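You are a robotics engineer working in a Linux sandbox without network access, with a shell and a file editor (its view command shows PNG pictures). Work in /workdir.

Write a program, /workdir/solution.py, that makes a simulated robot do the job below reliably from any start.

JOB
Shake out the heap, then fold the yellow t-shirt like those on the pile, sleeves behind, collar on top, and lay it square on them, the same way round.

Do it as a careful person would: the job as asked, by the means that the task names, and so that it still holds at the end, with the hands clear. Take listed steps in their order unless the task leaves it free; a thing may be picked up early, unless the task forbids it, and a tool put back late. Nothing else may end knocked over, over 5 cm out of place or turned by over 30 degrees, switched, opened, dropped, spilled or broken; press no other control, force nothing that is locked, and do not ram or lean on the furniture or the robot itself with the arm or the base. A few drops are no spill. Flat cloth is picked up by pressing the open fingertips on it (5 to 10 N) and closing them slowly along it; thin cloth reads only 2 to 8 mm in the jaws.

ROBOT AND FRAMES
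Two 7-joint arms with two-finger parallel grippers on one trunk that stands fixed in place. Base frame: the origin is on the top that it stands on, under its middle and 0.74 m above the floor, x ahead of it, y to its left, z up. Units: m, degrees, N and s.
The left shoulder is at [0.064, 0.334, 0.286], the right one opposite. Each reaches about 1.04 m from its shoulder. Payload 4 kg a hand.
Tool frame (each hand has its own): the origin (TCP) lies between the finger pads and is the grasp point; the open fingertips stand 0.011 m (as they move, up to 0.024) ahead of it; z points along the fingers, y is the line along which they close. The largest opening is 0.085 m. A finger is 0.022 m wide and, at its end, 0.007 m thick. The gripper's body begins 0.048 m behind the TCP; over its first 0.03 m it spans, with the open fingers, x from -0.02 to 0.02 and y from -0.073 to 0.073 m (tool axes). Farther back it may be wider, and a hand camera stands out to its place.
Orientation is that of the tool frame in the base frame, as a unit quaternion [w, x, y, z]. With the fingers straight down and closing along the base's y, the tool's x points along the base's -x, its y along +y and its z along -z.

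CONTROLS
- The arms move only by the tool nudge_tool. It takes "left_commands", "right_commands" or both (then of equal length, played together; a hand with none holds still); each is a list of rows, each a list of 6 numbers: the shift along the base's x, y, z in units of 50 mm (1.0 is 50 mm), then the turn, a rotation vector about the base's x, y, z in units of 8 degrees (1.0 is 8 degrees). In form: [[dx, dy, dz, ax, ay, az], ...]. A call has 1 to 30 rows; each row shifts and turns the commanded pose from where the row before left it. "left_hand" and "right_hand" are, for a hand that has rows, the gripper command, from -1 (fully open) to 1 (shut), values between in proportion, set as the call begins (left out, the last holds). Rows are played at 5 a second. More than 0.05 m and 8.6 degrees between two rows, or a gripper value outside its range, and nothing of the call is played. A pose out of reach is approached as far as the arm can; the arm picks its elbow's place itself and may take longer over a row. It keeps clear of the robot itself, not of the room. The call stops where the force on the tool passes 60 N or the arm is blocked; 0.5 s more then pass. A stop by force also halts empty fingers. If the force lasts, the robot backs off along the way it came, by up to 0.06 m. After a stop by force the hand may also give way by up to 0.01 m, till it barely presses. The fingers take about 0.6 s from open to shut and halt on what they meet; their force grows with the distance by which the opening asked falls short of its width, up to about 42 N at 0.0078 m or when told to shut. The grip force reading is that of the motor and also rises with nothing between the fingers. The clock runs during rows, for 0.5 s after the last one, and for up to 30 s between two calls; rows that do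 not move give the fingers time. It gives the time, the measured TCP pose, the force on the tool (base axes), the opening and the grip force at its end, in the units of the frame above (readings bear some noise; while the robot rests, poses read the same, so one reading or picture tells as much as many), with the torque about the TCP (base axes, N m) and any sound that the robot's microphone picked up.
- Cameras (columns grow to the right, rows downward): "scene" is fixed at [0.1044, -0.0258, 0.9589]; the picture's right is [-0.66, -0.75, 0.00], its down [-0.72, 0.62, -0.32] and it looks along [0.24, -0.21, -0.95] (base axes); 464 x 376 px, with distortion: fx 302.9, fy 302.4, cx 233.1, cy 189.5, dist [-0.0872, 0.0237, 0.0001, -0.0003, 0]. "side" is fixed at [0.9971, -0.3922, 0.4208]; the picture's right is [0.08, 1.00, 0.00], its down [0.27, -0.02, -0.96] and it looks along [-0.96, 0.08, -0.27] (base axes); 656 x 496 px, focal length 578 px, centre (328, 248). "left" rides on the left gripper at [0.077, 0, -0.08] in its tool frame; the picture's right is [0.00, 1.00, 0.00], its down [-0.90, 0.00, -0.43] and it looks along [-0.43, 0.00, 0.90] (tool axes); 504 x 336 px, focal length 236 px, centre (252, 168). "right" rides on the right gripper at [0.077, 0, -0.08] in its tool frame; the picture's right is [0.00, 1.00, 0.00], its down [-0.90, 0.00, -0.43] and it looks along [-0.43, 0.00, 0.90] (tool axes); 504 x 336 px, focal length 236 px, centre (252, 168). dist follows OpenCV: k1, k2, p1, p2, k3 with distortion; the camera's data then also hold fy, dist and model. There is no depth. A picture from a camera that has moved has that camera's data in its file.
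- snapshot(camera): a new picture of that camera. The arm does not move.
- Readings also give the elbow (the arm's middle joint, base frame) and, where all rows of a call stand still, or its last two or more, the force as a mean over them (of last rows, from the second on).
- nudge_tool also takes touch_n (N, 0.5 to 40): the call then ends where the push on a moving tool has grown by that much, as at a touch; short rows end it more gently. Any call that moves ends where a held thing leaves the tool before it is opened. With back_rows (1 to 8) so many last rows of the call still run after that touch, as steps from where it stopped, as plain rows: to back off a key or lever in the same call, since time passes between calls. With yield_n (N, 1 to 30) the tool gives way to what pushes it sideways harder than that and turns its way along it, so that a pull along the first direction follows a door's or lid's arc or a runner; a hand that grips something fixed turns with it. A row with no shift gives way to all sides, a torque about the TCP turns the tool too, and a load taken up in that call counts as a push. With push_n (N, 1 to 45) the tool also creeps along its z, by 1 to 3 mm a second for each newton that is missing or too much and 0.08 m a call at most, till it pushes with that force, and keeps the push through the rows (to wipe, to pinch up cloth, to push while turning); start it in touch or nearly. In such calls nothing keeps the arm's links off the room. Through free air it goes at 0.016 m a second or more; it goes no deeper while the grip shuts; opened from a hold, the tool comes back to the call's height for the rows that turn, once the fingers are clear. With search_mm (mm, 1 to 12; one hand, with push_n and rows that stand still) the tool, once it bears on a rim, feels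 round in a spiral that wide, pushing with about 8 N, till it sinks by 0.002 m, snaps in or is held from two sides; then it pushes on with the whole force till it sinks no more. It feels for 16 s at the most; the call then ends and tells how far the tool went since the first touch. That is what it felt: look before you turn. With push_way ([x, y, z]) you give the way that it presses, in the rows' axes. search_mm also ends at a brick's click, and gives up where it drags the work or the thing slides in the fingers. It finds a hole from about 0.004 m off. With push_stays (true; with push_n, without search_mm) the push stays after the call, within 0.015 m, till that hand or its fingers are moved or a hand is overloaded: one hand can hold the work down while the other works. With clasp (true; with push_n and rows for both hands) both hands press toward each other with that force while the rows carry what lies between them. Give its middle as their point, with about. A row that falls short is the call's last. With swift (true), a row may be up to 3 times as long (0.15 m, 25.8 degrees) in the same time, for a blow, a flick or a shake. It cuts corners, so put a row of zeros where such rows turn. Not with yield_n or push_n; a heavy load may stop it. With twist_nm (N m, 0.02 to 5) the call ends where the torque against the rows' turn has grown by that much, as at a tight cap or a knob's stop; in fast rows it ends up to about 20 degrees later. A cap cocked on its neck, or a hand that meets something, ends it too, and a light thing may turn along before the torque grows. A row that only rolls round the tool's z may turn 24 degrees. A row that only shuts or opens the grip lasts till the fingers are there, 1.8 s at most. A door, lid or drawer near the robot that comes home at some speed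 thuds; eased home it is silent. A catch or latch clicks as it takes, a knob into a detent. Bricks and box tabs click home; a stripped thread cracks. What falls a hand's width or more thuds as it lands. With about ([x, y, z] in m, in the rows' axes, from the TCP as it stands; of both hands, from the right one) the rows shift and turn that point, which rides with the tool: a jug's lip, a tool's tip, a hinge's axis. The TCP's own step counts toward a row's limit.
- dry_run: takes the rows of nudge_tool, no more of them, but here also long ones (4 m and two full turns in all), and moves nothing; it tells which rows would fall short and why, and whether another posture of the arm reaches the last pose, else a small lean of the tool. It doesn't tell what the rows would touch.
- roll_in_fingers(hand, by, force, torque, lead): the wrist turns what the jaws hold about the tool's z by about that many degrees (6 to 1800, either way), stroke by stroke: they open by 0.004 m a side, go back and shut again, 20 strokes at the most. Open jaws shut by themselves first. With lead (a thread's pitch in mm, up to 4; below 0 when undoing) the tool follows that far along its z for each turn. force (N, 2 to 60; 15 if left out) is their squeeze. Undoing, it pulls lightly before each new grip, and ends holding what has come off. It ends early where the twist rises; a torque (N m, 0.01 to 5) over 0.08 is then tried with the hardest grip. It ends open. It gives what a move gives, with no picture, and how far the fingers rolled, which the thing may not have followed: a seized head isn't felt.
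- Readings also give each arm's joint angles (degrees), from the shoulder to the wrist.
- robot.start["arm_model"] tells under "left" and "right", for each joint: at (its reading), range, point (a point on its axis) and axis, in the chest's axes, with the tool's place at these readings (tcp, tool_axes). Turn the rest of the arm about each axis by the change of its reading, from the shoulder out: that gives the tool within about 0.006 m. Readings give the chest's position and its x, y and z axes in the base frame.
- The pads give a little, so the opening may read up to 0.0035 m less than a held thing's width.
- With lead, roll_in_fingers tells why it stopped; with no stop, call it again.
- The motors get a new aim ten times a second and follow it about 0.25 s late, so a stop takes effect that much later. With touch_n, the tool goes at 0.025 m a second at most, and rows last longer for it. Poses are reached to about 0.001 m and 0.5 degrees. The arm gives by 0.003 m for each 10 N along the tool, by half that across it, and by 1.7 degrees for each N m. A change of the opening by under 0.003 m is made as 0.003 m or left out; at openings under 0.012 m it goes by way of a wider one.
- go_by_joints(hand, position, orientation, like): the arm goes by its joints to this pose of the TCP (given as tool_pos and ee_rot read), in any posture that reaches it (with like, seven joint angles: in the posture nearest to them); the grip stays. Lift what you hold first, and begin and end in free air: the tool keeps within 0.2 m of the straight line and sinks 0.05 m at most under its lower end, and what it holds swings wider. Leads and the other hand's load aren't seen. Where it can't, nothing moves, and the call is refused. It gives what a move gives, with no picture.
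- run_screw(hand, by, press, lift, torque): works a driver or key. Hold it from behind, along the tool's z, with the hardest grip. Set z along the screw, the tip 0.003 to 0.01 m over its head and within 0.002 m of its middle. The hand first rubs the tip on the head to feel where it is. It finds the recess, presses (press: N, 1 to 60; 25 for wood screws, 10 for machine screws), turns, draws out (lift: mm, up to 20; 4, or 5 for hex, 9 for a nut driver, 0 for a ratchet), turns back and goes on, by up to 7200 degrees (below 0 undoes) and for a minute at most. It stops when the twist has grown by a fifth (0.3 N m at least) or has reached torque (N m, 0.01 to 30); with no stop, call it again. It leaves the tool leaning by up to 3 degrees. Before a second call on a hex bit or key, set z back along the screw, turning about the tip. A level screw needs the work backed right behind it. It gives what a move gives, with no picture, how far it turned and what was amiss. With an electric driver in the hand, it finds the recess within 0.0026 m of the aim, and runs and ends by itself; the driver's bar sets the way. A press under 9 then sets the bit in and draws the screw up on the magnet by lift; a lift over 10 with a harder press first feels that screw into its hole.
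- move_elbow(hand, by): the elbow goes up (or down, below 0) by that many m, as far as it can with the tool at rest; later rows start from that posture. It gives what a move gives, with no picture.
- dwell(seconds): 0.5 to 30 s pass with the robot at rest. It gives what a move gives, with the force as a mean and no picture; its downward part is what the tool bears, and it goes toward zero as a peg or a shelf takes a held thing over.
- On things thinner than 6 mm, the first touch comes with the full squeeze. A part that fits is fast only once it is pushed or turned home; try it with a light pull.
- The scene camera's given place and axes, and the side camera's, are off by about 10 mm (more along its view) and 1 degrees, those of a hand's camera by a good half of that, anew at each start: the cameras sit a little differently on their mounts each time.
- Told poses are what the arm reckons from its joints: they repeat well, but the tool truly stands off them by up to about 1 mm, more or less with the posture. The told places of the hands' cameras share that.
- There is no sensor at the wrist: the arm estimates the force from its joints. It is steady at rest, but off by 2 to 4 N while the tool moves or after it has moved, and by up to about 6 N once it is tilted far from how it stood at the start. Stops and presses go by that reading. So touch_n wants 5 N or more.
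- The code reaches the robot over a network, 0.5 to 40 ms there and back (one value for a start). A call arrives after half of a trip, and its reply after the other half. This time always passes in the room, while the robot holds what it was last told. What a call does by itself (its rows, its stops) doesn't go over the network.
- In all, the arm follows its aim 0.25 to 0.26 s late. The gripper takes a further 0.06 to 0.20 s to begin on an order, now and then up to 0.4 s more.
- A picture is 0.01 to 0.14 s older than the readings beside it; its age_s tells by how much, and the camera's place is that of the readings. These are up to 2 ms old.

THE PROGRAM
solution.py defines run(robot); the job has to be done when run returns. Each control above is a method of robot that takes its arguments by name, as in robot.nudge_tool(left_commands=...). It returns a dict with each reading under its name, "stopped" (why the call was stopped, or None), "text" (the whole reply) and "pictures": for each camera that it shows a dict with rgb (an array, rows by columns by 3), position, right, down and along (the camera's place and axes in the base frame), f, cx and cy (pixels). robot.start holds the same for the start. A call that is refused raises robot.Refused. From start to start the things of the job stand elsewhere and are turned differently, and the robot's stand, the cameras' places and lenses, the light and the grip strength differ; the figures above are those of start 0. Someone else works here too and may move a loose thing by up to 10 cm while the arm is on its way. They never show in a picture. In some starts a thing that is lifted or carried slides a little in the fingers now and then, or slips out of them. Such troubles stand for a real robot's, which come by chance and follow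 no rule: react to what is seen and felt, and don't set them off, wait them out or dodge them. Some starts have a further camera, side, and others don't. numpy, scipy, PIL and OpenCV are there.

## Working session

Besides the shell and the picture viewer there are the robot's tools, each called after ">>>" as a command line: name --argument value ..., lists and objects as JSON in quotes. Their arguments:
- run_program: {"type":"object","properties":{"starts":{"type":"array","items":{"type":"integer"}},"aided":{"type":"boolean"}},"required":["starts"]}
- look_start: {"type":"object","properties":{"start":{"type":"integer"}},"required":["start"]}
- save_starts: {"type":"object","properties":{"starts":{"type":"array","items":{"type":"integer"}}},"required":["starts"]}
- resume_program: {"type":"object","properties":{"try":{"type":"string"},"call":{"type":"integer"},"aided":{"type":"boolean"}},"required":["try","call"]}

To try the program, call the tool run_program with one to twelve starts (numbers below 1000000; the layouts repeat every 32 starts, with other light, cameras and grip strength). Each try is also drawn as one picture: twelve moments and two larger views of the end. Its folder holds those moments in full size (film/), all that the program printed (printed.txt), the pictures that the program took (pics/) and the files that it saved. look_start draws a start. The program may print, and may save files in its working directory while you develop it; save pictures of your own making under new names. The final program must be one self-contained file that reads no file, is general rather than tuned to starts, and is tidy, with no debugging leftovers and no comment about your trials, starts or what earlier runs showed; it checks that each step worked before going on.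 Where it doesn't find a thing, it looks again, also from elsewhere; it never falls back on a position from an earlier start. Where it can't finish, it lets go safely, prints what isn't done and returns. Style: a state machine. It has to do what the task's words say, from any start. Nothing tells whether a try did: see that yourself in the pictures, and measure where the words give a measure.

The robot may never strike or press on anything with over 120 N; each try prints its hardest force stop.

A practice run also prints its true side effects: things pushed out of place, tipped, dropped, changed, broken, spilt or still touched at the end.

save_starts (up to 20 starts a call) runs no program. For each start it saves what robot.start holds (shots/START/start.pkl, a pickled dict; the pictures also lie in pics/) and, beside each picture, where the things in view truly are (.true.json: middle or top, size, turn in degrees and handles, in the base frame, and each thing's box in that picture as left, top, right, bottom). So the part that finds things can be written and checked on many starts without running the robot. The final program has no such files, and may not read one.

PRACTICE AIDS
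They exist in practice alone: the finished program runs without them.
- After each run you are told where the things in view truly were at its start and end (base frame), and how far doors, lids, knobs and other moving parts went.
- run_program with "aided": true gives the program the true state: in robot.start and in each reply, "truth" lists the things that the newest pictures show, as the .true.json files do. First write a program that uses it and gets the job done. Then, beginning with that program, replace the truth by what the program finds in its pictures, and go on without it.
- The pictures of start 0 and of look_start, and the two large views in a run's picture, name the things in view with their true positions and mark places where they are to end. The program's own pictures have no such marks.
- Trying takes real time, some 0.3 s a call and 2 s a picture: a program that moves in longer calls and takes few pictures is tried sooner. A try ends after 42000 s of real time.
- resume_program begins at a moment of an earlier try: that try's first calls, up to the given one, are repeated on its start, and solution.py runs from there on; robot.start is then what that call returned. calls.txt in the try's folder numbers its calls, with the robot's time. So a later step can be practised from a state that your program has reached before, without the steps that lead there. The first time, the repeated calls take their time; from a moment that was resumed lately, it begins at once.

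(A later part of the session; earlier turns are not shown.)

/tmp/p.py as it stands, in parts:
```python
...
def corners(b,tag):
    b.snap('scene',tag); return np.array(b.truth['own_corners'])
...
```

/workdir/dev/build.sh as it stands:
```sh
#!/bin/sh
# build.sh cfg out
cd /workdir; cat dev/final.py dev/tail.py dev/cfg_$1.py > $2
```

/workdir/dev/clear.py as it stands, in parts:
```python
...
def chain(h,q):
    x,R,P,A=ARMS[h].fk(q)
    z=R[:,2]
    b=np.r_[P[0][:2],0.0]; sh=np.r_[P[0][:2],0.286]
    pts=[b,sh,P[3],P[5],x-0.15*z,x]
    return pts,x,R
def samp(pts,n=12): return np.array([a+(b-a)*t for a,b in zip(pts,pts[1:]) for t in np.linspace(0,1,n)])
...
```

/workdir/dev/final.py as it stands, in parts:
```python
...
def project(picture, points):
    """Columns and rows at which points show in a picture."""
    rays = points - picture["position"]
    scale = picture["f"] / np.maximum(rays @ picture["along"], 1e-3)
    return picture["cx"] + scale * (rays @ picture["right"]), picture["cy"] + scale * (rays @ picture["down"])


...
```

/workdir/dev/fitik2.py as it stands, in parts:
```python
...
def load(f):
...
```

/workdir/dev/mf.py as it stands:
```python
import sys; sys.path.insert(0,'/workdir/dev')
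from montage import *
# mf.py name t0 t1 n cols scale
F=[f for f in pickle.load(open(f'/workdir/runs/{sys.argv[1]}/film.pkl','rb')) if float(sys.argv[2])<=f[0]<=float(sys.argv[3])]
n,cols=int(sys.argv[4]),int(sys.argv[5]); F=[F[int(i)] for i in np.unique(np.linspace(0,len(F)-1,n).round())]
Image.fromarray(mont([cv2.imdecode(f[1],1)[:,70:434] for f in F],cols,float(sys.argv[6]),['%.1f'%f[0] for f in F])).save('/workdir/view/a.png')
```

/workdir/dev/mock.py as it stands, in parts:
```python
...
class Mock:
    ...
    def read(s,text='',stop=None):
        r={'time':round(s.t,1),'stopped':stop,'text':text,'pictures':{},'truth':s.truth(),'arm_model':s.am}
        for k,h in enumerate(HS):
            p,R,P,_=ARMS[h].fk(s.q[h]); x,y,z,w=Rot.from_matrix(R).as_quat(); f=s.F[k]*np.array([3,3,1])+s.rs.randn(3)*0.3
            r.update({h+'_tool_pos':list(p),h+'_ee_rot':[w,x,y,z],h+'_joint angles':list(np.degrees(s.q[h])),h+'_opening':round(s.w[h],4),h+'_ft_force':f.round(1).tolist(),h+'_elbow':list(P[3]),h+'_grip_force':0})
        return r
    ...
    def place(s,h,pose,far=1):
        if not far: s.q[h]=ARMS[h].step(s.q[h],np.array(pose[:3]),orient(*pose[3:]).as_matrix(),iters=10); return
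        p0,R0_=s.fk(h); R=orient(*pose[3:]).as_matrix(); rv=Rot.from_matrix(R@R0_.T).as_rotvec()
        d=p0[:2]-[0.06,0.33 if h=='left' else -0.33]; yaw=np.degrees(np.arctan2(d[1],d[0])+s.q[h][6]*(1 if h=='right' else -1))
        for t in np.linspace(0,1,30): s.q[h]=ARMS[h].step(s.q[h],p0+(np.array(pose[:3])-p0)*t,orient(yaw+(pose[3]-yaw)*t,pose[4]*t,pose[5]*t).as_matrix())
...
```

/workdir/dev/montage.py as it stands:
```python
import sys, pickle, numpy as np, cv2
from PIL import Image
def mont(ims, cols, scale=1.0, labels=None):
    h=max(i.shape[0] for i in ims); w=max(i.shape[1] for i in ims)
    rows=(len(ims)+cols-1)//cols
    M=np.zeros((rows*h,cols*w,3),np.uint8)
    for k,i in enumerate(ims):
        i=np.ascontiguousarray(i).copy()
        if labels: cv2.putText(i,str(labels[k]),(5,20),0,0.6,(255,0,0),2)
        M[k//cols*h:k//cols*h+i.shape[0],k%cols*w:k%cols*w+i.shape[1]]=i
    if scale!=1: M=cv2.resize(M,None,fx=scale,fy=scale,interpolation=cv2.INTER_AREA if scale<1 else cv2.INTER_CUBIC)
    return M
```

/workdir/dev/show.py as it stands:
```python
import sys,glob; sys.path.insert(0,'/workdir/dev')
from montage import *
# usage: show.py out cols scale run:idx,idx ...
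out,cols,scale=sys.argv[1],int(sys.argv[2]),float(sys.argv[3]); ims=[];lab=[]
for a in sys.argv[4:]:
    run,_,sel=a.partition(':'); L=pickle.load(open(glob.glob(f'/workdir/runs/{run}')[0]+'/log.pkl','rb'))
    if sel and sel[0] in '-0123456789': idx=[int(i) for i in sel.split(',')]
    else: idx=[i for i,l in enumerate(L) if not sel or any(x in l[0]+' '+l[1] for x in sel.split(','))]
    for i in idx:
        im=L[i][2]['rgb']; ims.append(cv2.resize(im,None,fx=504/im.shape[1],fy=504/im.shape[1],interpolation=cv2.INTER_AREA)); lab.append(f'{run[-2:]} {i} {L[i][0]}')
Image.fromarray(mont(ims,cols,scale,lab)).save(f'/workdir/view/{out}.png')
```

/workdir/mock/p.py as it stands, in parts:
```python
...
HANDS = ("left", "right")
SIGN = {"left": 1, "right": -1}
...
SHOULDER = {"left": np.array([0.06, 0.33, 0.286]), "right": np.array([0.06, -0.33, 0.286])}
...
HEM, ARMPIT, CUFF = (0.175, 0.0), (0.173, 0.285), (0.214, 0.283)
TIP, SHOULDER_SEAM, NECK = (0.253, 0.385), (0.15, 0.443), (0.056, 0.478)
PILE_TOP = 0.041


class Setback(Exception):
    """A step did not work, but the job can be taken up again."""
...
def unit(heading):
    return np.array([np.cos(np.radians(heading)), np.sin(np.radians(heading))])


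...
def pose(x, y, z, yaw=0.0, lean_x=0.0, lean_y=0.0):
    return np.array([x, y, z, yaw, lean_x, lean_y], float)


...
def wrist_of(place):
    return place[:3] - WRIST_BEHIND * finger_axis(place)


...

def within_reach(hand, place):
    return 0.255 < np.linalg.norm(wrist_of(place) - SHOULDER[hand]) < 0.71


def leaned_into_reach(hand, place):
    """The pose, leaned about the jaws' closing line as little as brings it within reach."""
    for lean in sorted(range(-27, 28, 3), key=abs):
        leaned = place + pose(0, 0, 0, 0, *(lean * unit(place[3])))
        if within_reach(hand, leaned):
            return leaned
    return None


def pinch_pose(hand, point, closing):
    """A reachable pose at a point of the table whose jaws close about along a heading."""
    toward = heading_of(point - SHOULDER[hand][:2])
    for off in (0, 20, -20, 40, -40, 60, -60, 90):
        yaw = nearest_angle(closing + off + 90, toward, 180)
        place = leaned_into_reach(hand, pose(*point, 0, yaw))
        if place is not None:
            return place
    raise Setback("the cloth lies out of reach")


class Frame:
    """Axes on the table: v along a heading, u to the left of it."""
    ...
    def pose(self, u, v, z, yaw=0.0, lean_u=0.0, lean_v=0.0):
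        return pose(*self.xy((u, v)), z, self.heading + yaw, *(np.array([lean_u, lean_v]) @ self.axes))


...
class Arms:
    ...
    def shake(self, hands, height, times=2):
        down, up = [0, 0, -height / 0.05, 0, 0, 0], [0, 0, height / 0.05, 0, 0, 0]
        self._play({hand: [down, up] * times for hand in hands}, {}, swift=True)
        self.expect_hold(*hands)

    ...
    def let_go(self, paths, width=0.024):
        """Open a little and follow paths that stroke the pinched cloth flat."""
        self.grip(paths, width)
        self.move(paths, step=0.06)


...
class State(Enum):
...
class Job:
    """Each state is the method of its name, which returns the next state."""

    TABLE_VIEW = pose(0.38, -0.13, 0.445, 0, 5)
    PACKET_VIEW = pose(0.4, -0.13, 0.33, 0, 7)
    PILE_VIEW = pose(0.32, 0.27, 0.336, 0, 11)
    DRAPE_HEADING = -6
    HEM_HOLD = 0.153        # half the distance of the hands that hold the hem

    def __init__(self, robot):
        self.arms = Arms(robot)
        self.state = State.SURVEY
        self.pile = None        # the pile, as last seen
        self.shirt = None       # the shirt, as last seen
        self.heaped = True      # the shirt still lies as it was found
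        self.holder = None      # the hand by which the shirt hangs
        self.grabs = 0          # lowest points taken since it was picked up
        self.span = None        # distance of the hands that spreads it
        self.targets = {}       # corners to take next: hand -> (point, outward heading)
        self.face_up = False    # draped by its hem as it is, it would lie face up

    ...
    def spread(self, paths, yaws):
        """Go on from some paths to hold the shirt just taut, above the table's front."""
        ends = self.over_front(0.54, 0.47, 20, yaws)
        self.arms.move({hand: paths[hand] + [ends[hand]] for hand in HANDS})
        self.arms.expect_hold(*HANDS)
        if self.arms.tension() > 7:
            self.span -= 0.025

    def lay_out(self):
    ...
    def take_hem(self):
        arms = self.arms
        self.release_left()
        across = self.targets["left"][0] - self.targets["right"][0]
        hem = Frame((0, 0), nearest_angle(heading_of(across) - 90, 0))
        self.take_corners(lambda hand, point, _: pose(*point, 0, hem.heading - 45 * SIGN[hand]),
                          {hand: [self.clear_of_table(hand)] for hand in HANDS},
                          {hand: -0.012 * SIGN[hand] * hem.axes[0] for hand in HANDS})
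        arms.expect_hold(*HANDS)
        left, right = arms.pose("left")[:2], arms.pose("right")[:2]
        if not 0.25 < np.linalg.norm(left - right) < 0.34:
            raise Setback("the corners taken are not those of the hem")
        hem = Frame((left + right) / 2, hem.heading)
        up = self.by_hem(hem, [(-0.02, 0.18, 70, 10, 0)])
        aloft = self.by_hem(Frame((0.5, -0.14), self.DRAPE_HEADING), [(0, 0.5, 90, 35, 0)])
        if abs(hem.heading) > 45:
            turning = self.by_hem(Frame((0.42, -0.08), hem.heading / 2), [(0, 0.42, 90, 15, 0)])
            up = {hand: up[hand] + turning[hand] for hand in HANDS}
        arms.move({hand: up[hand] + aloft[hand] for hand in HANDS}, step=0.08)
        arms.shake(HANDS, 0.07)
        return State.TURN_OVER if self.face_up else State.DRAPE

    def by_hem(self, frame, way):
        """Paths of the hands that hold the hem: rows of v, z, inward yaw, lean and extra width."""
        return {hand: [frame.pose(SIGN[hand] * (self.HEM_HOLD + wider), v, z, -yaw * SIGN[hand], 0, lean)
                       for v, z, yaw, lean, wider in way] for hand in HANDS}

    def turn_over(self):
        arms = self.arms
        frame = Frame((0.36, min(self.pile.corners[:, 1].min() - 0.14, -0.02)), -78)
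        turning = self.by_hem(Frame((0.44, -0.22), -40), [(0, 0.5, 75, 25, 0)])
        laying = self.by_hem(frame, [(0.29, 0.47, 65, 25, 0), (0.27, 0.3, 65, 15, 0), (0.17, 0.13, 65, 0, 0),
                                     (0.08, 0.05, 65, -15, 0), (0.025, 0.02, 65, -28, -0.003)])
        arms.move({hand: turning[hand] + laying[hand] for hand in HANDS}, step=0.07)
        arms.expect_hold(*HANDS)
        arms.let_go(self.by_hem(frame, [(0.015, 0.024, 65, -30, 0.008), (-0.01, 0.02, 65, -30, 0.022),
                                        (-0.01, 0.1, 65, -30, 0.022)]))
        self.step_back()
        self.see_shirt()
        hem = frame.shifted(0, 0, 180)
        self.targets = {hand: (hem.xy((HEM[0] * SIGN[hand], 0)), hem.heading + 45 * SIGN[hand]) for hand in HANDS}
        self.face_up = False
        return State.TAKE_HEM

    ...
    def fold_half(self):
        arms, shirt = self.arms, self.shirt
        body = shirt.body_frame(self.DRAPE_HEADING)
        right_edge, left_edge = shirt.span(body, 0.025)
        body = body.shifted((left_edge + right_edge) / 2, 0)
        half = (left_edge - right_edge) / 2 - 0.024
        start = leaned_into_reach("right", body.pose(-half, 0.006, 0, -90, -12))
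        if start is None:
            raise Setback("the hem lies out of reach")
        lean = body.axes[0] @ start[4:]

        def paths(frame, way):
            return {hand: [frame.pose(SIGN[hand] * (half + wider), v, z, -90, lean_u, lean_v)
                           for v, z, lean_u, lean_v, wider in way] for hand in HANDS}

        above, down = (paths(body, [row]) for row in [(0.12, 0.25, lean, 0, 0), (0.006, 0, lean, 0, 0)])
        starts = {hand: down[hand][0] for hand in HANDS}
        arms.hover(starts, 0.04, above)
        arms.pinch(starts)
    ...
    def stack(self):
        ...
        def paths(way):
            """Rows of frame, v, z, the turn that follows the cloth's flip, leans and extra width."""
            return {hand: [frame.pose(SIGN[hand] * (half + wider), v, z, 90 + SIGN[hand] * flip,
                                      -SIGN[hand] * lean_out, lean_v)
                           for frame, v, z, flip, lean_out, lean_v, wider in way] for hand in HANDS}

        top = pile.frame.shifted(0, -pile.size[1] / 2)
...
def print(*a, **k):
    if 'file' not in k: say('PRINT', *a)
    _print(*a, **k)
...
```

View /workdir/view/a.png

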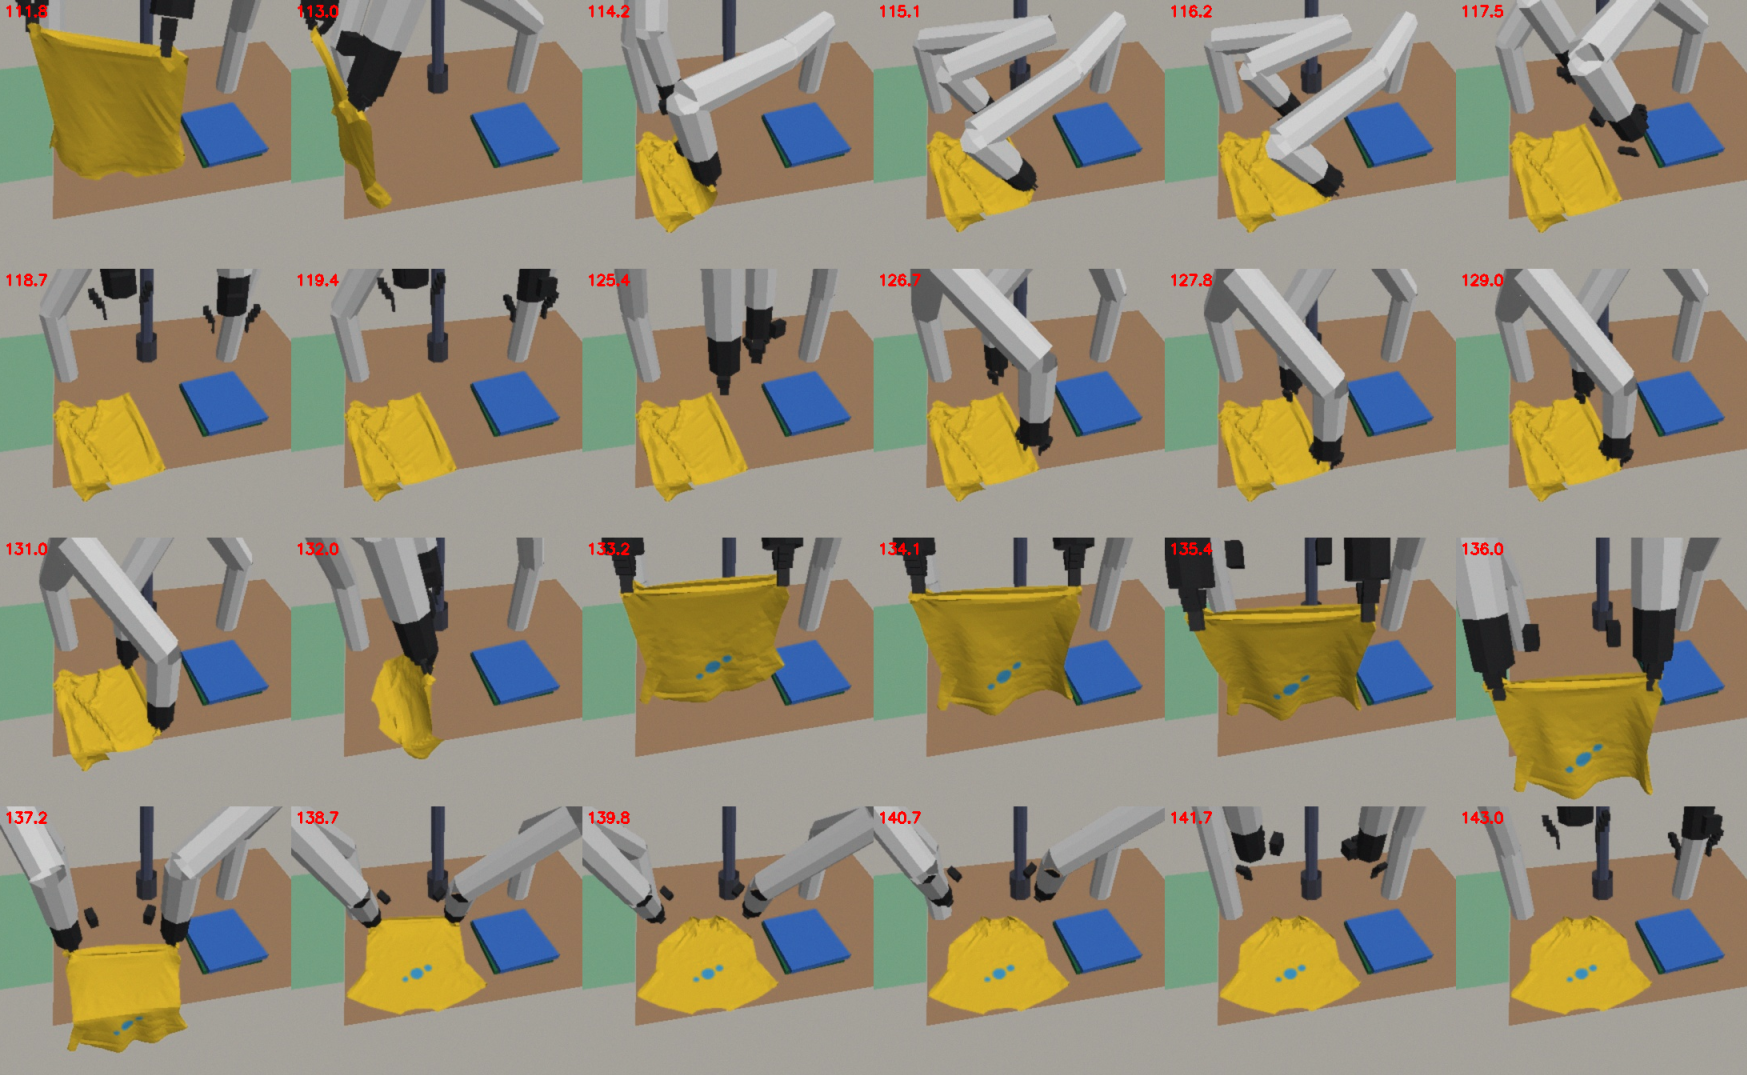

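```bash
cd /workdir; python3 - <<'E'
s=open('dev/final.py').read()
def rep(a,b):
    global s
    assert s.count(a)==1,(s.count(a),a)
    s=s.replace(a,b)
rep('''def leaned_into_reach(hand, place):
    """The pose, leaned about the jaws' closing line as little as brings it within reach."""
    for lean in sorted(range(-27, 28, 3), key=abs):
        leaned = place + pose(0, 0, 0, 0, *(lean * unit(place[3])))
        if within_reach(hand, leaned):
            return leaned
    return None
''','''def leaned_into_reach(hand, place, heading):
    """The pose, leaned along a heading as little as brings it within reach, or as near as may be."""
    leaned = [place + pose(0, 0, 0, 0, *(lean * unit(heading))) for lean in sorted(range(-27, 28, 3), key=abs)]
    return min(leaned, key=lambda place: beyond_reach(hand, place))
''')
rep('''def within_reach(hand, place):
    return 0.255 < np.linalg.norm(wrist_of(place) - SHOULDER[hand]) < 0.71
''','''def beyond_reach(hand, place):
    """By how much the wrist would be too near to its shoulder or too far from it."""
    distance = np.linalg.norm(wrist_of(place) - SHOULDER[hand])
    return max(0.255 - distance, distance - 0.7, 0)
''')
rep('''        place = leaned_into_reach(hand, pose(*point, 0, yaw))
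        if place is not None:
''','''        place = leaned_into_reach(hand, pose(*point, 0, yaw), yaw)
        if not beyond_reach(hand, place):
''')
rep('''        start = leaned_into_reach("right", body.pose(-half, 0.006, 0, -90, -12))
        if start is None:
            raise Setback("the hem lies out of reach")
        lean = body.axes[0] @ start[4:]
''','''        start = leaned_into_reach("right", body.pose(-half, 0.006, 0, -90, -12), body.heading + 90)
        lean = body.axes[0] @ start[4:]
''')
rep('''            return {hand: [frame.pose(SIGN[hand] * (half + wider), v, z, 90 + SIGN[hand] * flip,
                                      -SIGN[hand] * lean_out, lean_v)
                           for frame, v, z, flip, lean_out, lean_v, wider in way] for hand in HANDS}
''','''            return {hand: [leaned_into_reach(hand, frame.pose(sign * (half + wider), v, z, 90 + sign * flip,
                                                              -sign * lean_out, lean_v), frame.heading)
                           for frame, v, z, flip, lean_out, lean_v, wider in way] for hand, sign in SIGN.items()}
''')
rep('''        frame = Frame((0.36, min(self.pile.corners[:, 1].min() - 0.14, -0.02)), -78)
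        turning = self.by_hem(Frame((0.44, -0.22), -40), [(0, 0.5, 75, 25, 0)])
        laying = self.by_hem(frame, [(0.29, 0.47, 65, 25, 0), (0.27, 0.3, 65, 15, 0), (0.17, 0.13, 65, 0, 0),
                                     (0.08, 0.05, 65, -15, 0), (0.025, 0.02, 65, -28, -0.003)])
''','''        frame = Frame((0.36, -0.11), 75)
        turning = self.by_hem(Frame((0.43, -0.02), 40), [(0, 0.48, 90, 30, 0)])
        laying = self.by_hem(frame, [(0.25, 0.4, 85, 35, 0), (0.26, 0.29, 85, 20, 0), (0.18, 0.14, 95, 0, 0),
                                     (0.09, 0.06, 105, -15, 0), (0.035, 0.02, 110, -25, -0.003)])
''')
rep('''        arms.let_go(self.by_hem(frame, [(0.015, 0.024, 65, -30, 0.008), (-0.01, 0.02, 65, -30, 0.022),
                                        (-0.01, 0.1, 65, -30, 0.022)]))
''','''        arms.let_go(self.by_hem(frame, [(0.025, 0.024, 110, -27, 0.008), (0, 0.02, 110, -27, 0.024),
                                        (0, 0.1, 110, -27, 0.024)]))
''')
rep("    HEM_HOLD = 0.153        # half the distance of the hands that hold the hem\n","")
rep("        self.span = None        # distance of the hands that spreads it\n","        self.span = None        # distance of the hands at which it is just taut\n")
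rep("SIGN[hand] * (self.HEM_HOLD + wider)","SIGN[hand] * (self.span / 2 + wider)")
rep('''        hem = Frame((left + right) / 2, hem.heading)
''','''        hem, self.span = Frame((left + right) / 2, hem.heading), 2 * HEM[0] - 0.044
''')
rep('''        arms.shake(HANDS, 0.07)
        return State.TURN''','''        arms.shake(HANDS, 0.07)
        self.ease_span(4)
        return State.TURN''')
rep('''        if self.arms.tension() > 7:
            self.span -= 0.025
''','''        self.ease_span(6)

    def ease_span(self, limit):
        """Hold the shirt less wide from now on if it pulls harder than a limit."""
        tension = self.arms.tension()
        if tension > limit:
            self.span -= min((tension - limit / 2) / CLOTH_STIFFNESS, 0.03)
''')
rep("PILE_TOP = 0.041\n","CLOTH_STIFFNESS = 230   # N/m, between two hands\nPILE_TOP = 0.041\n")
open('dev/final.py','w').write(s)
E
dev/build.sh mock mock/p.py
(PILE="(0.29,0.334,29)" RESUME=1 HALT=INSPECT DO="job.arms.move({'left':[pose(0.32,0.29,0.336,0,11)]})" python3 dev/mock.py /workdir/mock/p.py 2 h3_STACK.pkl m5 > mock/o1.txt 2>&1 &)
RESUME=1 FILM=3 HALT=FOLD_LEFT DO="job.state=State.TURN_OVER; job.span=0.306" python3 dev/mock.py /workdir/mock/p.py 2 h3_DRAPE.pkl m4;  grep -v "pile" runs/m4/log.txt | cut -c1-160 | head -70; python3 dev/mf.py m4 111 147 24 6 0.8; cat mock/o1.txt; grep -A3 -E "STACK nudge" runs/m5/log.txt | tail -17 | cut -c1-150
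```

```text
DRAPE: the shirt does not lie flat.
halted at RECOVER
m4 sim 198 real 52 x -0.272 0.178 (-.122 .122) y -0.555 -0.145 (.1075) z -0.008 0.028 neck [ 0.143 -0.448  0.001]
[(137.7, 'OWNBASE right'), (140.0, 'OWNBASE right'), (193.9, 'OWNBASE right'), (196.2, 'OWNBASE right')]
1 snap right  idx 0
      truth [[0.487, -0.298, 0.499], [0.522, 0.009, 0.467], [0.475, 0.035, 0.136], [0.453, -0.303, 0.133]] [0.473, -0.123, 0.091] 0 0.524
STATE TURN_OVER t 111.4 face_up False span 0.306 grabs 6
2 TURN_OVER nudge 15  t 114.9 real 3 stop None
      l [0.224, -0.037, 0.02] [-35, -6, -24] 0.0027 [3.1, -0.2, -0.1] [25, 40, -32, 132, 11, -2, -24] e [0.31, 0.22, 0.61]
      r [0.514, -0.115, 0.02] [185, -6, -24] 0.0033 [-2.8, 0.3, 0.2] [23, 61, -27, 70, 38, 80, 128] e [0.4, -0.19, 0.49]
3 TURN_OVER nudge 1 left_hand=0.44 right_hand=0.44 t 115.6 real 4 stop None
      l [0.224, -0.037, 0.02] [-35, -6, -24] 0.024 [0.3, -0.7, 0.1] [25, 40, -32, 132, 11, -2, -24] e [0.31, 0.22, 0.61]
      r [0.514, -0.115, 0.02] [185, -6, -24] 0.024 [-0.1, 0.1, -0.2] [23, 61, -27, 70, 38, 80, 128] e [0.4, -0.19, 0.49]
4 TURN_OVER nudge 4  t 116.9 real 5 stop None
      l [0.189, -0.064, 0.1] [-35, -7, -26] 0.024 [-0.3, -0.4, -0.1] [22, 29, -44, 130, 5, 9, -29] e [0.25, 0.26, 0.66]
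      r [0.531, -0.156, 0.1] [185, -7, -26] 0.024 [-0.0, -0.1, -0.1] [19, 54, -28, 67, 37, 88, 134] e [0.38, -0.22, 0.53]
5 TURN_OVER nudge 11 left_hand=-1 right_hand=-1 t 119.6 real 8 stop None
      l [0.315, 0.202, 0.336] [0, 11, 0] 0.085 [-0.6, 0.0, 0.2] [-33, -18, -45, 107, -11, 76, -10] e [-0.06, 0.26, 0.68]
      r [0.38, -0.13, 0.445] [0, 5, 0] 0.085 [-0.2, -0.2, -0.2] [33, 7, -2, 70, 3, 99, -34] e [0.1, -0.31, 0.7]
6 TURN_OVER joints 0  t 121.6 real 10 stop None
      l [0.315, 0.202, 0.336] [0, 11, 0] 0.085 [-0.2, -0.0, 0.3] [20, -11, -11, 107, 4, 74, -31] e [-0.02, 0.36, 0.7]
      r [0.38, -0.13, 0.445] [0, 5, 0] 0.085 [0.2, 0.3, -0.3] [33, 7, -2, 70, 3, 99, -34] e [0.1, -0.31, 0.7]
7 snap right  idx 1
      truth [[0.508, -0.144, 0.001], [0.2, -0.01, 0.007], [0.233, 0.125, 0.042], [0.526, 0.141, -0.068]] [0.415, 0.045, 0.013] 0 0.065
STATE TAKE_HEM t 121.6 face_up False span 0.306 grabs 6
   > corner (array([ 0.504, -0.145]), 'near', array([ 0.529, -0.155]), 300)
   > corner (array([ 0.187, -0.041]), 'near', array([ 0.191, -0.065]), 210)
8 TAKE_HEM nudge 9 left_hand=0.11 right_hand=0.11 t 123.9 real 12 stop None
      l [0.498, -0.134, 0.08] [-150, 0, 0] 0.038 [-0.0, 0.1, 0.3] [34, 59, -33, 55, 30, 73, 88] e [0.36, 0.14, 0.5]
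      r [0.198, -0.035, 0.08] [-60, 0, 0] 0.038 [-0.3, -0.2, -0.1] [59, 22, -8, 125, 5, 33, -130] e [0.15, -0.2, 0.68]
9 snap left  idx 2
      truth [[0.508, -0.145, 0.001], [0.2, -0.01, 0.007], [0.234, 0.123, 0.042], [0.526, 0.141, -0.068]] [0.416, 0.045, 0.013] 0 0.065
10 snap right  idx 3
      truth [[0.508, -0.145, 0.001], [0.2, -0.01, 0.007], [0.234, 0.123, 0.042], [0.526, 0.141, -0.068]] [0.416, 0.045, 0.013] 0 0.065
   > corner (array([ 0.503, -0.141]), 'near', array([ 0.504, -0.145]), 300)
   > corner (array([ 0.189, -0.038]), 'near', array([ 0.187, -0.041]), 210)
11 TAKE_HEM nudge 3  t 125.0 real 14 stop None
      l [0.497, -0.13, 0.003] [-150, 0, 0] 0.038 [-0.4, 0.2, 0.2] [34, 64, -32, 60, 32, 64, 86] e [0.38, 0.13, 0.47]
      r [0.201, -0.032, 0.003] [-60, 0, 0] 0.038 [-0.2, -0.3, -0.2] [61, 34, -5, 128, 8, 18, -133] e [0.18, -0.13, 0.64]
12 TAKE_HEM nudge 3 push_n=7 t 126.2 real 15 stop None
      l [0.485, -0.127, 0.001] [-150, 0, 0] 0.038 [0.1, 0.2, 0.4] [34, 63, -32, 63, 32, 62, 84] e [0.37, 0.13, 0.48]
      r [0.212, -0.035, 0.001] [-60, 0, 0] 0.038 [-0.5, 0.1, -0.1] [59, 34, -5, 128, 9, 18, -131] e [0.19, -0.13, 0.63]
13 TAKE_HEM nudge 1 push_n=7 left_hand=1 right_hand=1 t 128.2 real 16 stop None
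      l [0.485, -0.127, 0.001] [-150, 0, 0] 0.0057 [-4.6, 1.5, -0.4] [34, 63, -32, 63, 32, 62, 84] e [0.37, 0.13, 0.48]
      r [0.212, -0.035, 0.001] [-60, 0, 0] 0.0054 [4.8, -1.3, -0.4] [59, 34, -5, 128, 9, 18, -131] e [0.19, -0.13, 0.63]
14 TAKE_HEM nudge 10  t 130.7 real 19 stop None
      l [0.516, 0.012, 0.5] [-96, 35, -4] 0.0057 [-1.3, -9.3, -0.7] [27, 15, -32, 62, 35, 81, 42] e [0.16, 0.29, 0.69]
      r [0.484, -0.292, 0.5] [84, 35, -4] 0.0054 [1.3, 10.5, -0.4] [24, -9, 8, 86, 14, 71, 67] e [0.0, -0.36, 0.7]
15 TAKE_HEM nudge 4  t 132.0 real 19 stop None
      l [0.516, 0.012, 0.5] [-96, 35, -4] 0.0057 [-1.0, -9.8, -0.3] [27, 15, -32, 62, 35, 81, 42] e [0.16, 0.29, 0.69]
      r [0.484, -0.292, 0.5] [84, 35, -4] 0.0054 [1.3, 10.5, 0.2] [24, -9, 8, 86, 14, 71, 67] e [0.0, -0.36, 0.7]
STATE DRAPE t 132.0 face_up False span 0.276 grabs 6
16 DRAPE nudge 16  t 135.7 real 22 stop None
      l [0.174, 0.011, 0.018] [-141, -33, 3] 0.0057 [-0.4, -1.5, -0.2] [17, 61, -52, 105, 22, 54, 65] e [0.41, 0.23, 0.5]
      r [0.146, -0.258, 0.018] [129, -33, 3] 0.0054 [0.6, 1.7, 0.3] [7, 39, -5, 140, -12, 33, 129] e [0.33, -0.3, 0.61]
17 DRAPE nudge 1 left_hand=0.44 right_hand=0.44 t 136.4 real 22 stop None
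      l [0.174, 0.011, 0.018] [-141, -33, 3] 0.024 [0.3, 0.1, 0.1] [17, 61, -52, 105, 22, 54, 65] e [0.41, 0.23, 0.5]
      r [0.146, -0.258, 0.018] [129, -33, 3] 0.024 [0.3, -0.0, -0.1] [7, 39, -5, 140, -12, 33, 129] e [0.33, -0.3, 0.61]
18 DRAPE nudge 4  t 137.7 real 23 stop None
      l [0.147, 0.043, 0.1] [-141, -36, 4] 0.024 [-0.4, 0.1, -0.0] [11, 52, -60, 110, 15, 61, 66] e [0.39, 0.28, 0.55]
      r [0.113, -0.284, 0.1] [129, -36, 4] 0.024 [-0.2, -0.3, 0.3] [4, 23, -2, 141, -8, 51, 130] e [0.23, -0.32, 0.67]
      # OWNBASE right
19 DRAPE nudge 9 left_hand=-1 right_hand=-1 t 140.0 real 23 stop None
      l [0.315, 0.202, 0.336] [0, 11, 0] 0.085 [-0.2, -0.2, 0.1] [-21, -15, -39, 107, -6, 75, -17] e [-0.05, 0.3, 0.69]
      r [0.38, -0.13, 0.445] [0, 5, 0] 0.085 [-0.4, 0.3, -0.5] [24, 7, -13, 70, 5, 99, -35] e [0.11, -0.32, 0.7]
      # OWNBASE right
20 DRAPE joints 0  t 142.0 real 23 stop None
      l [0.315, 0.202, 0.336] [0, 11, 0] 0.085 [0.1, -0.3, -0.1] [24, -11, -7, 107, 4, 74, -32] e [-0.01, 0.37, 0.7]
      r [0.38, -0.13, 0.445] [0, 5, 0] 0.085 [-0.2, -0.2, -0.0] [24, 7, -13, 70, 5, 99, -35] e [0.11, -0.32, 0.7]
21 snap left  idx 4
      truth [[0.186, 0.049, 0.002], [0.148, -0.285, 0.001], [0.467, -0.384, -0.001], [0.547, 0.023, -0.002]] [0.556, -0.192, -0.012] 0 0.024
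   > rectangle ('[0.336, 0.202] 6.6', array([0.216, 0.245]))
22 snap right  idx 5
      truth [[0.186, 0.049, 0.002], [0.148, -0.285, 0.001], [0.467, -0.384, -0.001], [0.547, 0.023, -0.002]] [0.556, -0.192, -0.012] 0 0.024
halted at INSPECT
m5 sim 180 real 28 x -0.135 0.077 (-.122 .122) y -0.151 0.117 (.1075) z 0.001 0.074 neck [-0.097 -0.044  0.046]
[(179.7, 'OWNBASE left')]
      r [0.462, -0.224, -0.001] [41, -4, 5] 0.01 [2.8, 13.4, -0.0] [17, 41, 10, 110, -21, 35, 48] e [0.33, -0.25, 0.6]
8 STACK nudge 9  t 172.3 real 18 stop None
      l [0.401, -0.08, 0.31] [86, -2, -25] 0.01 [-1.6, -23.5, 0.1] [34, 19, -4, 84, -22, 64, -116] e [0.18, 0.26, 0.68]
      r [0.39, -0.218, 0.31] [86, 2, 25] 0.01 [2.1, 23.6, -0.3] [-15, 3, -10, 104, -25, 74, 98] e [0.08, -0.34, 0.71]
9 STACK nudge 11  t 175.0 real 21 stop None
      l [0.379, 0.455, 0.25] [119, 12, -22] 0.01 [10.5, -21.3, -0.2] [-16, 11, 35, 108, -31, 75, -57] e [0.14, 0.36, 0.7]
      r [0.445, 0.334, 0.25] [119, -1, 28] 0.01 [-10.4, 21.2, -0.4] [45, 53, -23, 39, 2, 68, 62] e [0.3, -0.1, 0.54]
10 STACK nudge 11  t 177.7 real 24 stop None
      l [0.184, 0.349, 0.066] [69, -2, -35] 0.01 [13.7, -26.9, 0.3] [-38, 32, 26, 143, -35, 49, 29] e [0.23, 0.47, 0.64]
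      r [0.251, 0.227, 0.066] [169, -23, 22] 0.01 [-14.5, 27.1, -0.0] [31, 57, -43, 84, 5, 42, 109] e [0.36, -0.16, 0.52]
11 STACK nudge 1 left_hand=0.29 right_hand=0.29 t 178.4 real 26 stop None
      l [0.184, 0.349, 0.066] [69, -2, -35] 0.03 [0.3, -0.4, -0.5] [-38, 32, 26, 143, -35, 49, 29] e [0.23, 0.47, 0.64]
      r [0.251, 0.227, 0.066] [169, -23, 22] 0.03 [-0.3, -0.1, -0.3] [31, 57, -43, 84, 5, 42, 109] e [0.36, -0.16, 0.52]
12 STACK nudge 4  t 179.7 real 28 stop None
      l [0.15, 0.381, 0.16] [69, 6, -31] 0.03 [0.2, 0.1, 0.1] [-42, 8, 38, 139, -16, 66, 23] e [0.1, 0.38, 0.7]
      r [0.259, 0.181, 0.16] [169, -23, 22] 0.03 [-0.2, 0.2, 0.3] [23, 46, -48, 87, 2, 51, 109] e [0.34, -0.22, 0.58]
      # OWNBASE left
```

View /workdir/view/a.png

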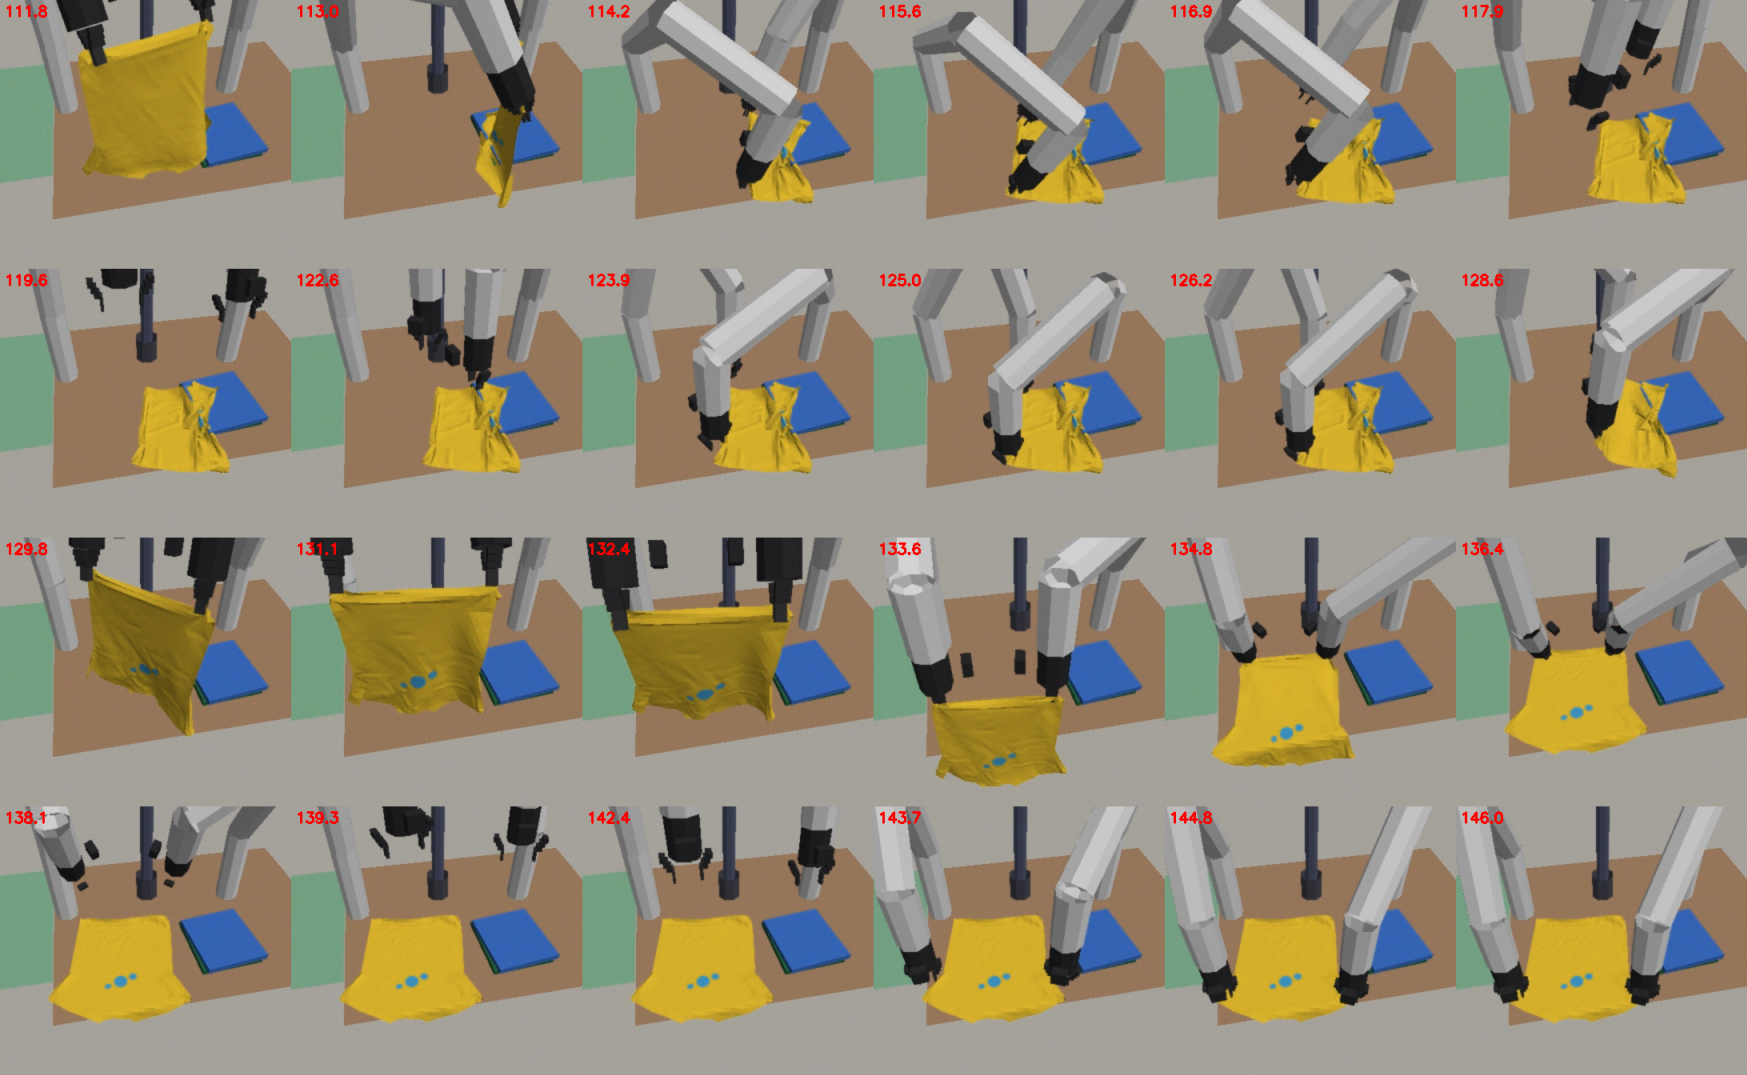

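```bash
cd /workdir; cat > dev/t3.py <<'E'
import sys,pickle; sys.path.insert(0,'/workdir/dev')
from clear import *
import final as F
ql=np.radians([27,15,-32,62,35,81,42]); 
for qr in ([24,-9,8,86,14,71,67],[-32,-10,-34,85,-1,69,81]):
  qr=np.radians(qr); S=[]
  for h,q in(('left',ql),('right',qr)):
    pts,p,R=chain(h,q); S+= [samp(pts),[p+R@[0.077,0,-0.09]]]
  S=np.vstack(S)
  for k in range(32):
    st=pickle.load(open(f'/workdir/shots/{k}/start.pkl','rb')); pic=st['pictures']['scene']; o=np.array(pic['position'])
    P=np.array([0.5,-0.14,0.16]); c,r=F.project({**pic,**{a:np.array(pic[a]) for a in('position','along','right','down')}},P[None])
    d=(P-o)/np.linalg.norm(P-o); t=np.clip((S-o)@d,0,np.linalg.norm(P-o)); cl=np.linalg.norm(S-o-t[:,None]*d,axis=1).min()
    print(k,o.round(2),pic['rgb'].shape,round(pic['f']),int(c[0]),int(r[0]),round(cl,3),list(st['pictures']), pic.get('dist'))
  break
E
python3 dev/t3.py; python3 dev/show.py a 3 1 m2:21,23 009_start2:0,1,2,3
```

```text
0 [ 0.1  -0.03  0.96] (376, 464, 3) 303 173 154 0.143 ['scene', 'right', 'left', 'side'] [-0.0872  0.0237  0.0001 -0.0003  0.    ]
1 [ 0.02 -0.3   1.  ] (376, 464, 3) 398 201 98 0.058 ['scene', 'right', 'left', 'side'] [-0.0872  0.0237  0.0001 -0.0003  0.    ]
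2 [ 0.09 -0.05  0.99] (376, 464, 3) 358 252 77 0.145 ['scene', 'right', 'left', 'side'] [-0.0872  0.0237  0.0001 -0.0003  0.    ]
3 [-0.09 -0.18  1.34] (376, 464, 3) 461 178 115 0.136 ['scene', 'right', 'left', 'side'] [-0.0872  0.0237  0.0001 -0.0003  0.    ]
4 [ 0.07 -0.28  0.97] (376, 464, 3) 398 224 90 0.061 ['scene', 'right', 'left', 'side'] [-0.0872  0.0237  0.0001 -0.0003  0.    ]
5 [ 0.04 -0.16  0.98] (376, 464, 3) 362 252 104 0.147 ['scene', 'right', 'left', 'side'] [-0.0872  0.0237  0.0001 -0.0003  0.    ]
6 [ 0.08 -0.36  1.02] (376, 464, 3) 365 237 134 0.006 ['scene', 'right', 'left', 'side'] [-0.0872  0.0237  0.0001 -0.0003  0.    ]
7 [ 0.11 -0.34  1.04] (376, 464, 3) 461 382 177 0.014 ['scene', 'right', 'left', 'side'] [-0.0872  0.0237  0.0001 -0.0003  0.    ]
8 [ 0.01 -0.26  0.97] (376, 464, 3) 461 351 124 0.087 ['scene', 'right', 'left', 'side'] [-0.0872  0.0237  0.0001 -0.0003  0.    ]
9 [ 0.5  -0.39  0.96] (376, 464, 3) 461 331 336 0.047 ['scene', 'right', 'left', 'side'] [-0.0872  0.0237  0.0001 -0.0003  0.    ]
10 [ 0.31 -0.21  1.02] (376, 464, 3) 342 208 325 0.041 ['scene', 'right', 'left', 'side'] [-0.0872  0.0237  0.0001 -0.0003  0.    ]
11 [ 0.07 -0.17  1.  ] (376, 464, 3) 418 336 130 0.131 ['scene', 'right', 'left', 'side'] [-0.0872  0.0237  0.0001 -0.0003  0.    ]
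12 [ 0.11 -0.23  1.05] (376, 464, 3) 461 384 161 0.087 ['scene', 'right', 'left', 'side'] [-0.0872  0.0237  0.0001 -0.0003  0.    ]
13 [ 0.13 -0.06  1.  ] (376, 464, 3) 310 213 123 0.13 ['scene', 'right', 'left', 'side'] [-0.0872  0.0237  0.0001 -0.0003  0.    ]
14 [ 0.05 -0.06  0.95] (376, 464, 3) 301 169 147 0.171 ['scene', 'right', 'left', 'side'] [-0.0872  0.0237  0.0001 -0.0003  0.    ]
15 [ 0.12 -0.03  0.97] (376, 464, 3) 432 47 240 0.134 ['scene', 'right', 'left', 'side'] [-0.0872  0.0237  0.0001 -0.0003  0.    ]
16 [ 0.1  -0.12  0.96] (376, 464, 3) 316 109 175 0.151 ['scene', 'right', 'left', 'side'] [-0.0872  0.0237  0.0001 -0.0003  0.    ]
17 [ 0.34 -0.36  1.02] (376, 464, 3) 461 383 341 0.027 ['scene', 'right', 'left', 'side'] [-0.0872  0.0237  0.0001 -0.0003  0.    ]
18 [-0.03 -0.11  0.98] (376, 464, 3) 386 223 84 0.191 ['scene', 'right', 'left', 'side'] [-0.0872  0.0237  0.0001 -0.0003  0.    ]
19 [-0.05 -0.3   0.96] (376, 464, 3) 406 219 109 0.072 ['scene', 'right', 'left', 'side'] [-0.0872  0.0237  0.0001 -0.0003  0.    ]
20 [ 0.   -0.29  0.99] (376, 464, 3) 396 194 97 0.067 ['scene', 'right', 'left', 'side'] [-0.0872  0.0237  0.0001 -0.0003  0.    ]
21 [ 0.08 -0.23  1.03] (376, 464, 3) 461 372 149 0.094 ['scene', 'right', 'left', 'side'] [-0.0872  0.0237  0.0001 -0.0003  0.    ]
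22 [ 0.12 -0.28  1.01] (376, 464, 3) 461 385 160 0.052 ['scene', 'right', 'left', 'side'] [-0.0872  0.0237  0.0001 -0.0003  0.    ]
23 [ 0.05 -0.29  1.04] (376, 464, 3) 461 378 152 0.06 ['scene', 'right', 'left', 'side'] [-0.0872  0.0237  0.0001 -0.0003  0.    ]
24 [ 0.03 -0.23  1.02] (376, 464, 3) 461 358 127 0.103 ['scene', 'right', 'left', 'side'] [-0.0872  0.0237  0.0001 -0.0003  0.    ]
25 [ 0.12 -0.28  1.04] (376, 464, 3) 461 382 166 0.051 ['scene', 'right', 'left', 'side'] [-0.0872  0.0237  0.0001 -0.0003  0.    ]
26 [ 0.1  -0.09  0.96] (376, 464, 3) 349 86 193 0.155 ['scene', 'right', 'left', 'side'] [-0.0872  0.0237  0.0001 -0.0003  0.    ]
27 [ 0.13 -0.29  1.06] (376, 464, 3) 461 381 171 0.043 ['scene', 'right', 'left', 'side'] [-0.0872  0.0237  0.0001 -0.0003  0.    ]
28 [0.09 0.03 0.98] (376, 464, 3) 327 185 144 0.13 ['scene', 'right', 'left', 'side'] [-0.0872  0.0237  0.0001 -0.0003  0.    ]
29 [ 0.13 -0.11  0.99] (376, 464, 3) 258 204 152 0.135 ['scene', 'right', 'left', 'side'] [-0.0872  0.0237  0.0001 -0.0003  0.    ]
30 [ 0.62 -0.09  1.32] (376, 464, 3) 461 241 311 0.123 ['scene', 'right', 'left', 'side'] [-0.0872  0.0237  0.0001 -0.0003  0.    ]
31 [ 0.2  -0.1   1.01] (376, 464, 3) 452 69 294 0.109 ['scene', 'right', 'left', 'side'] [-0.0872  0.0237  0.0001 -0.0003  0.    ]
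```

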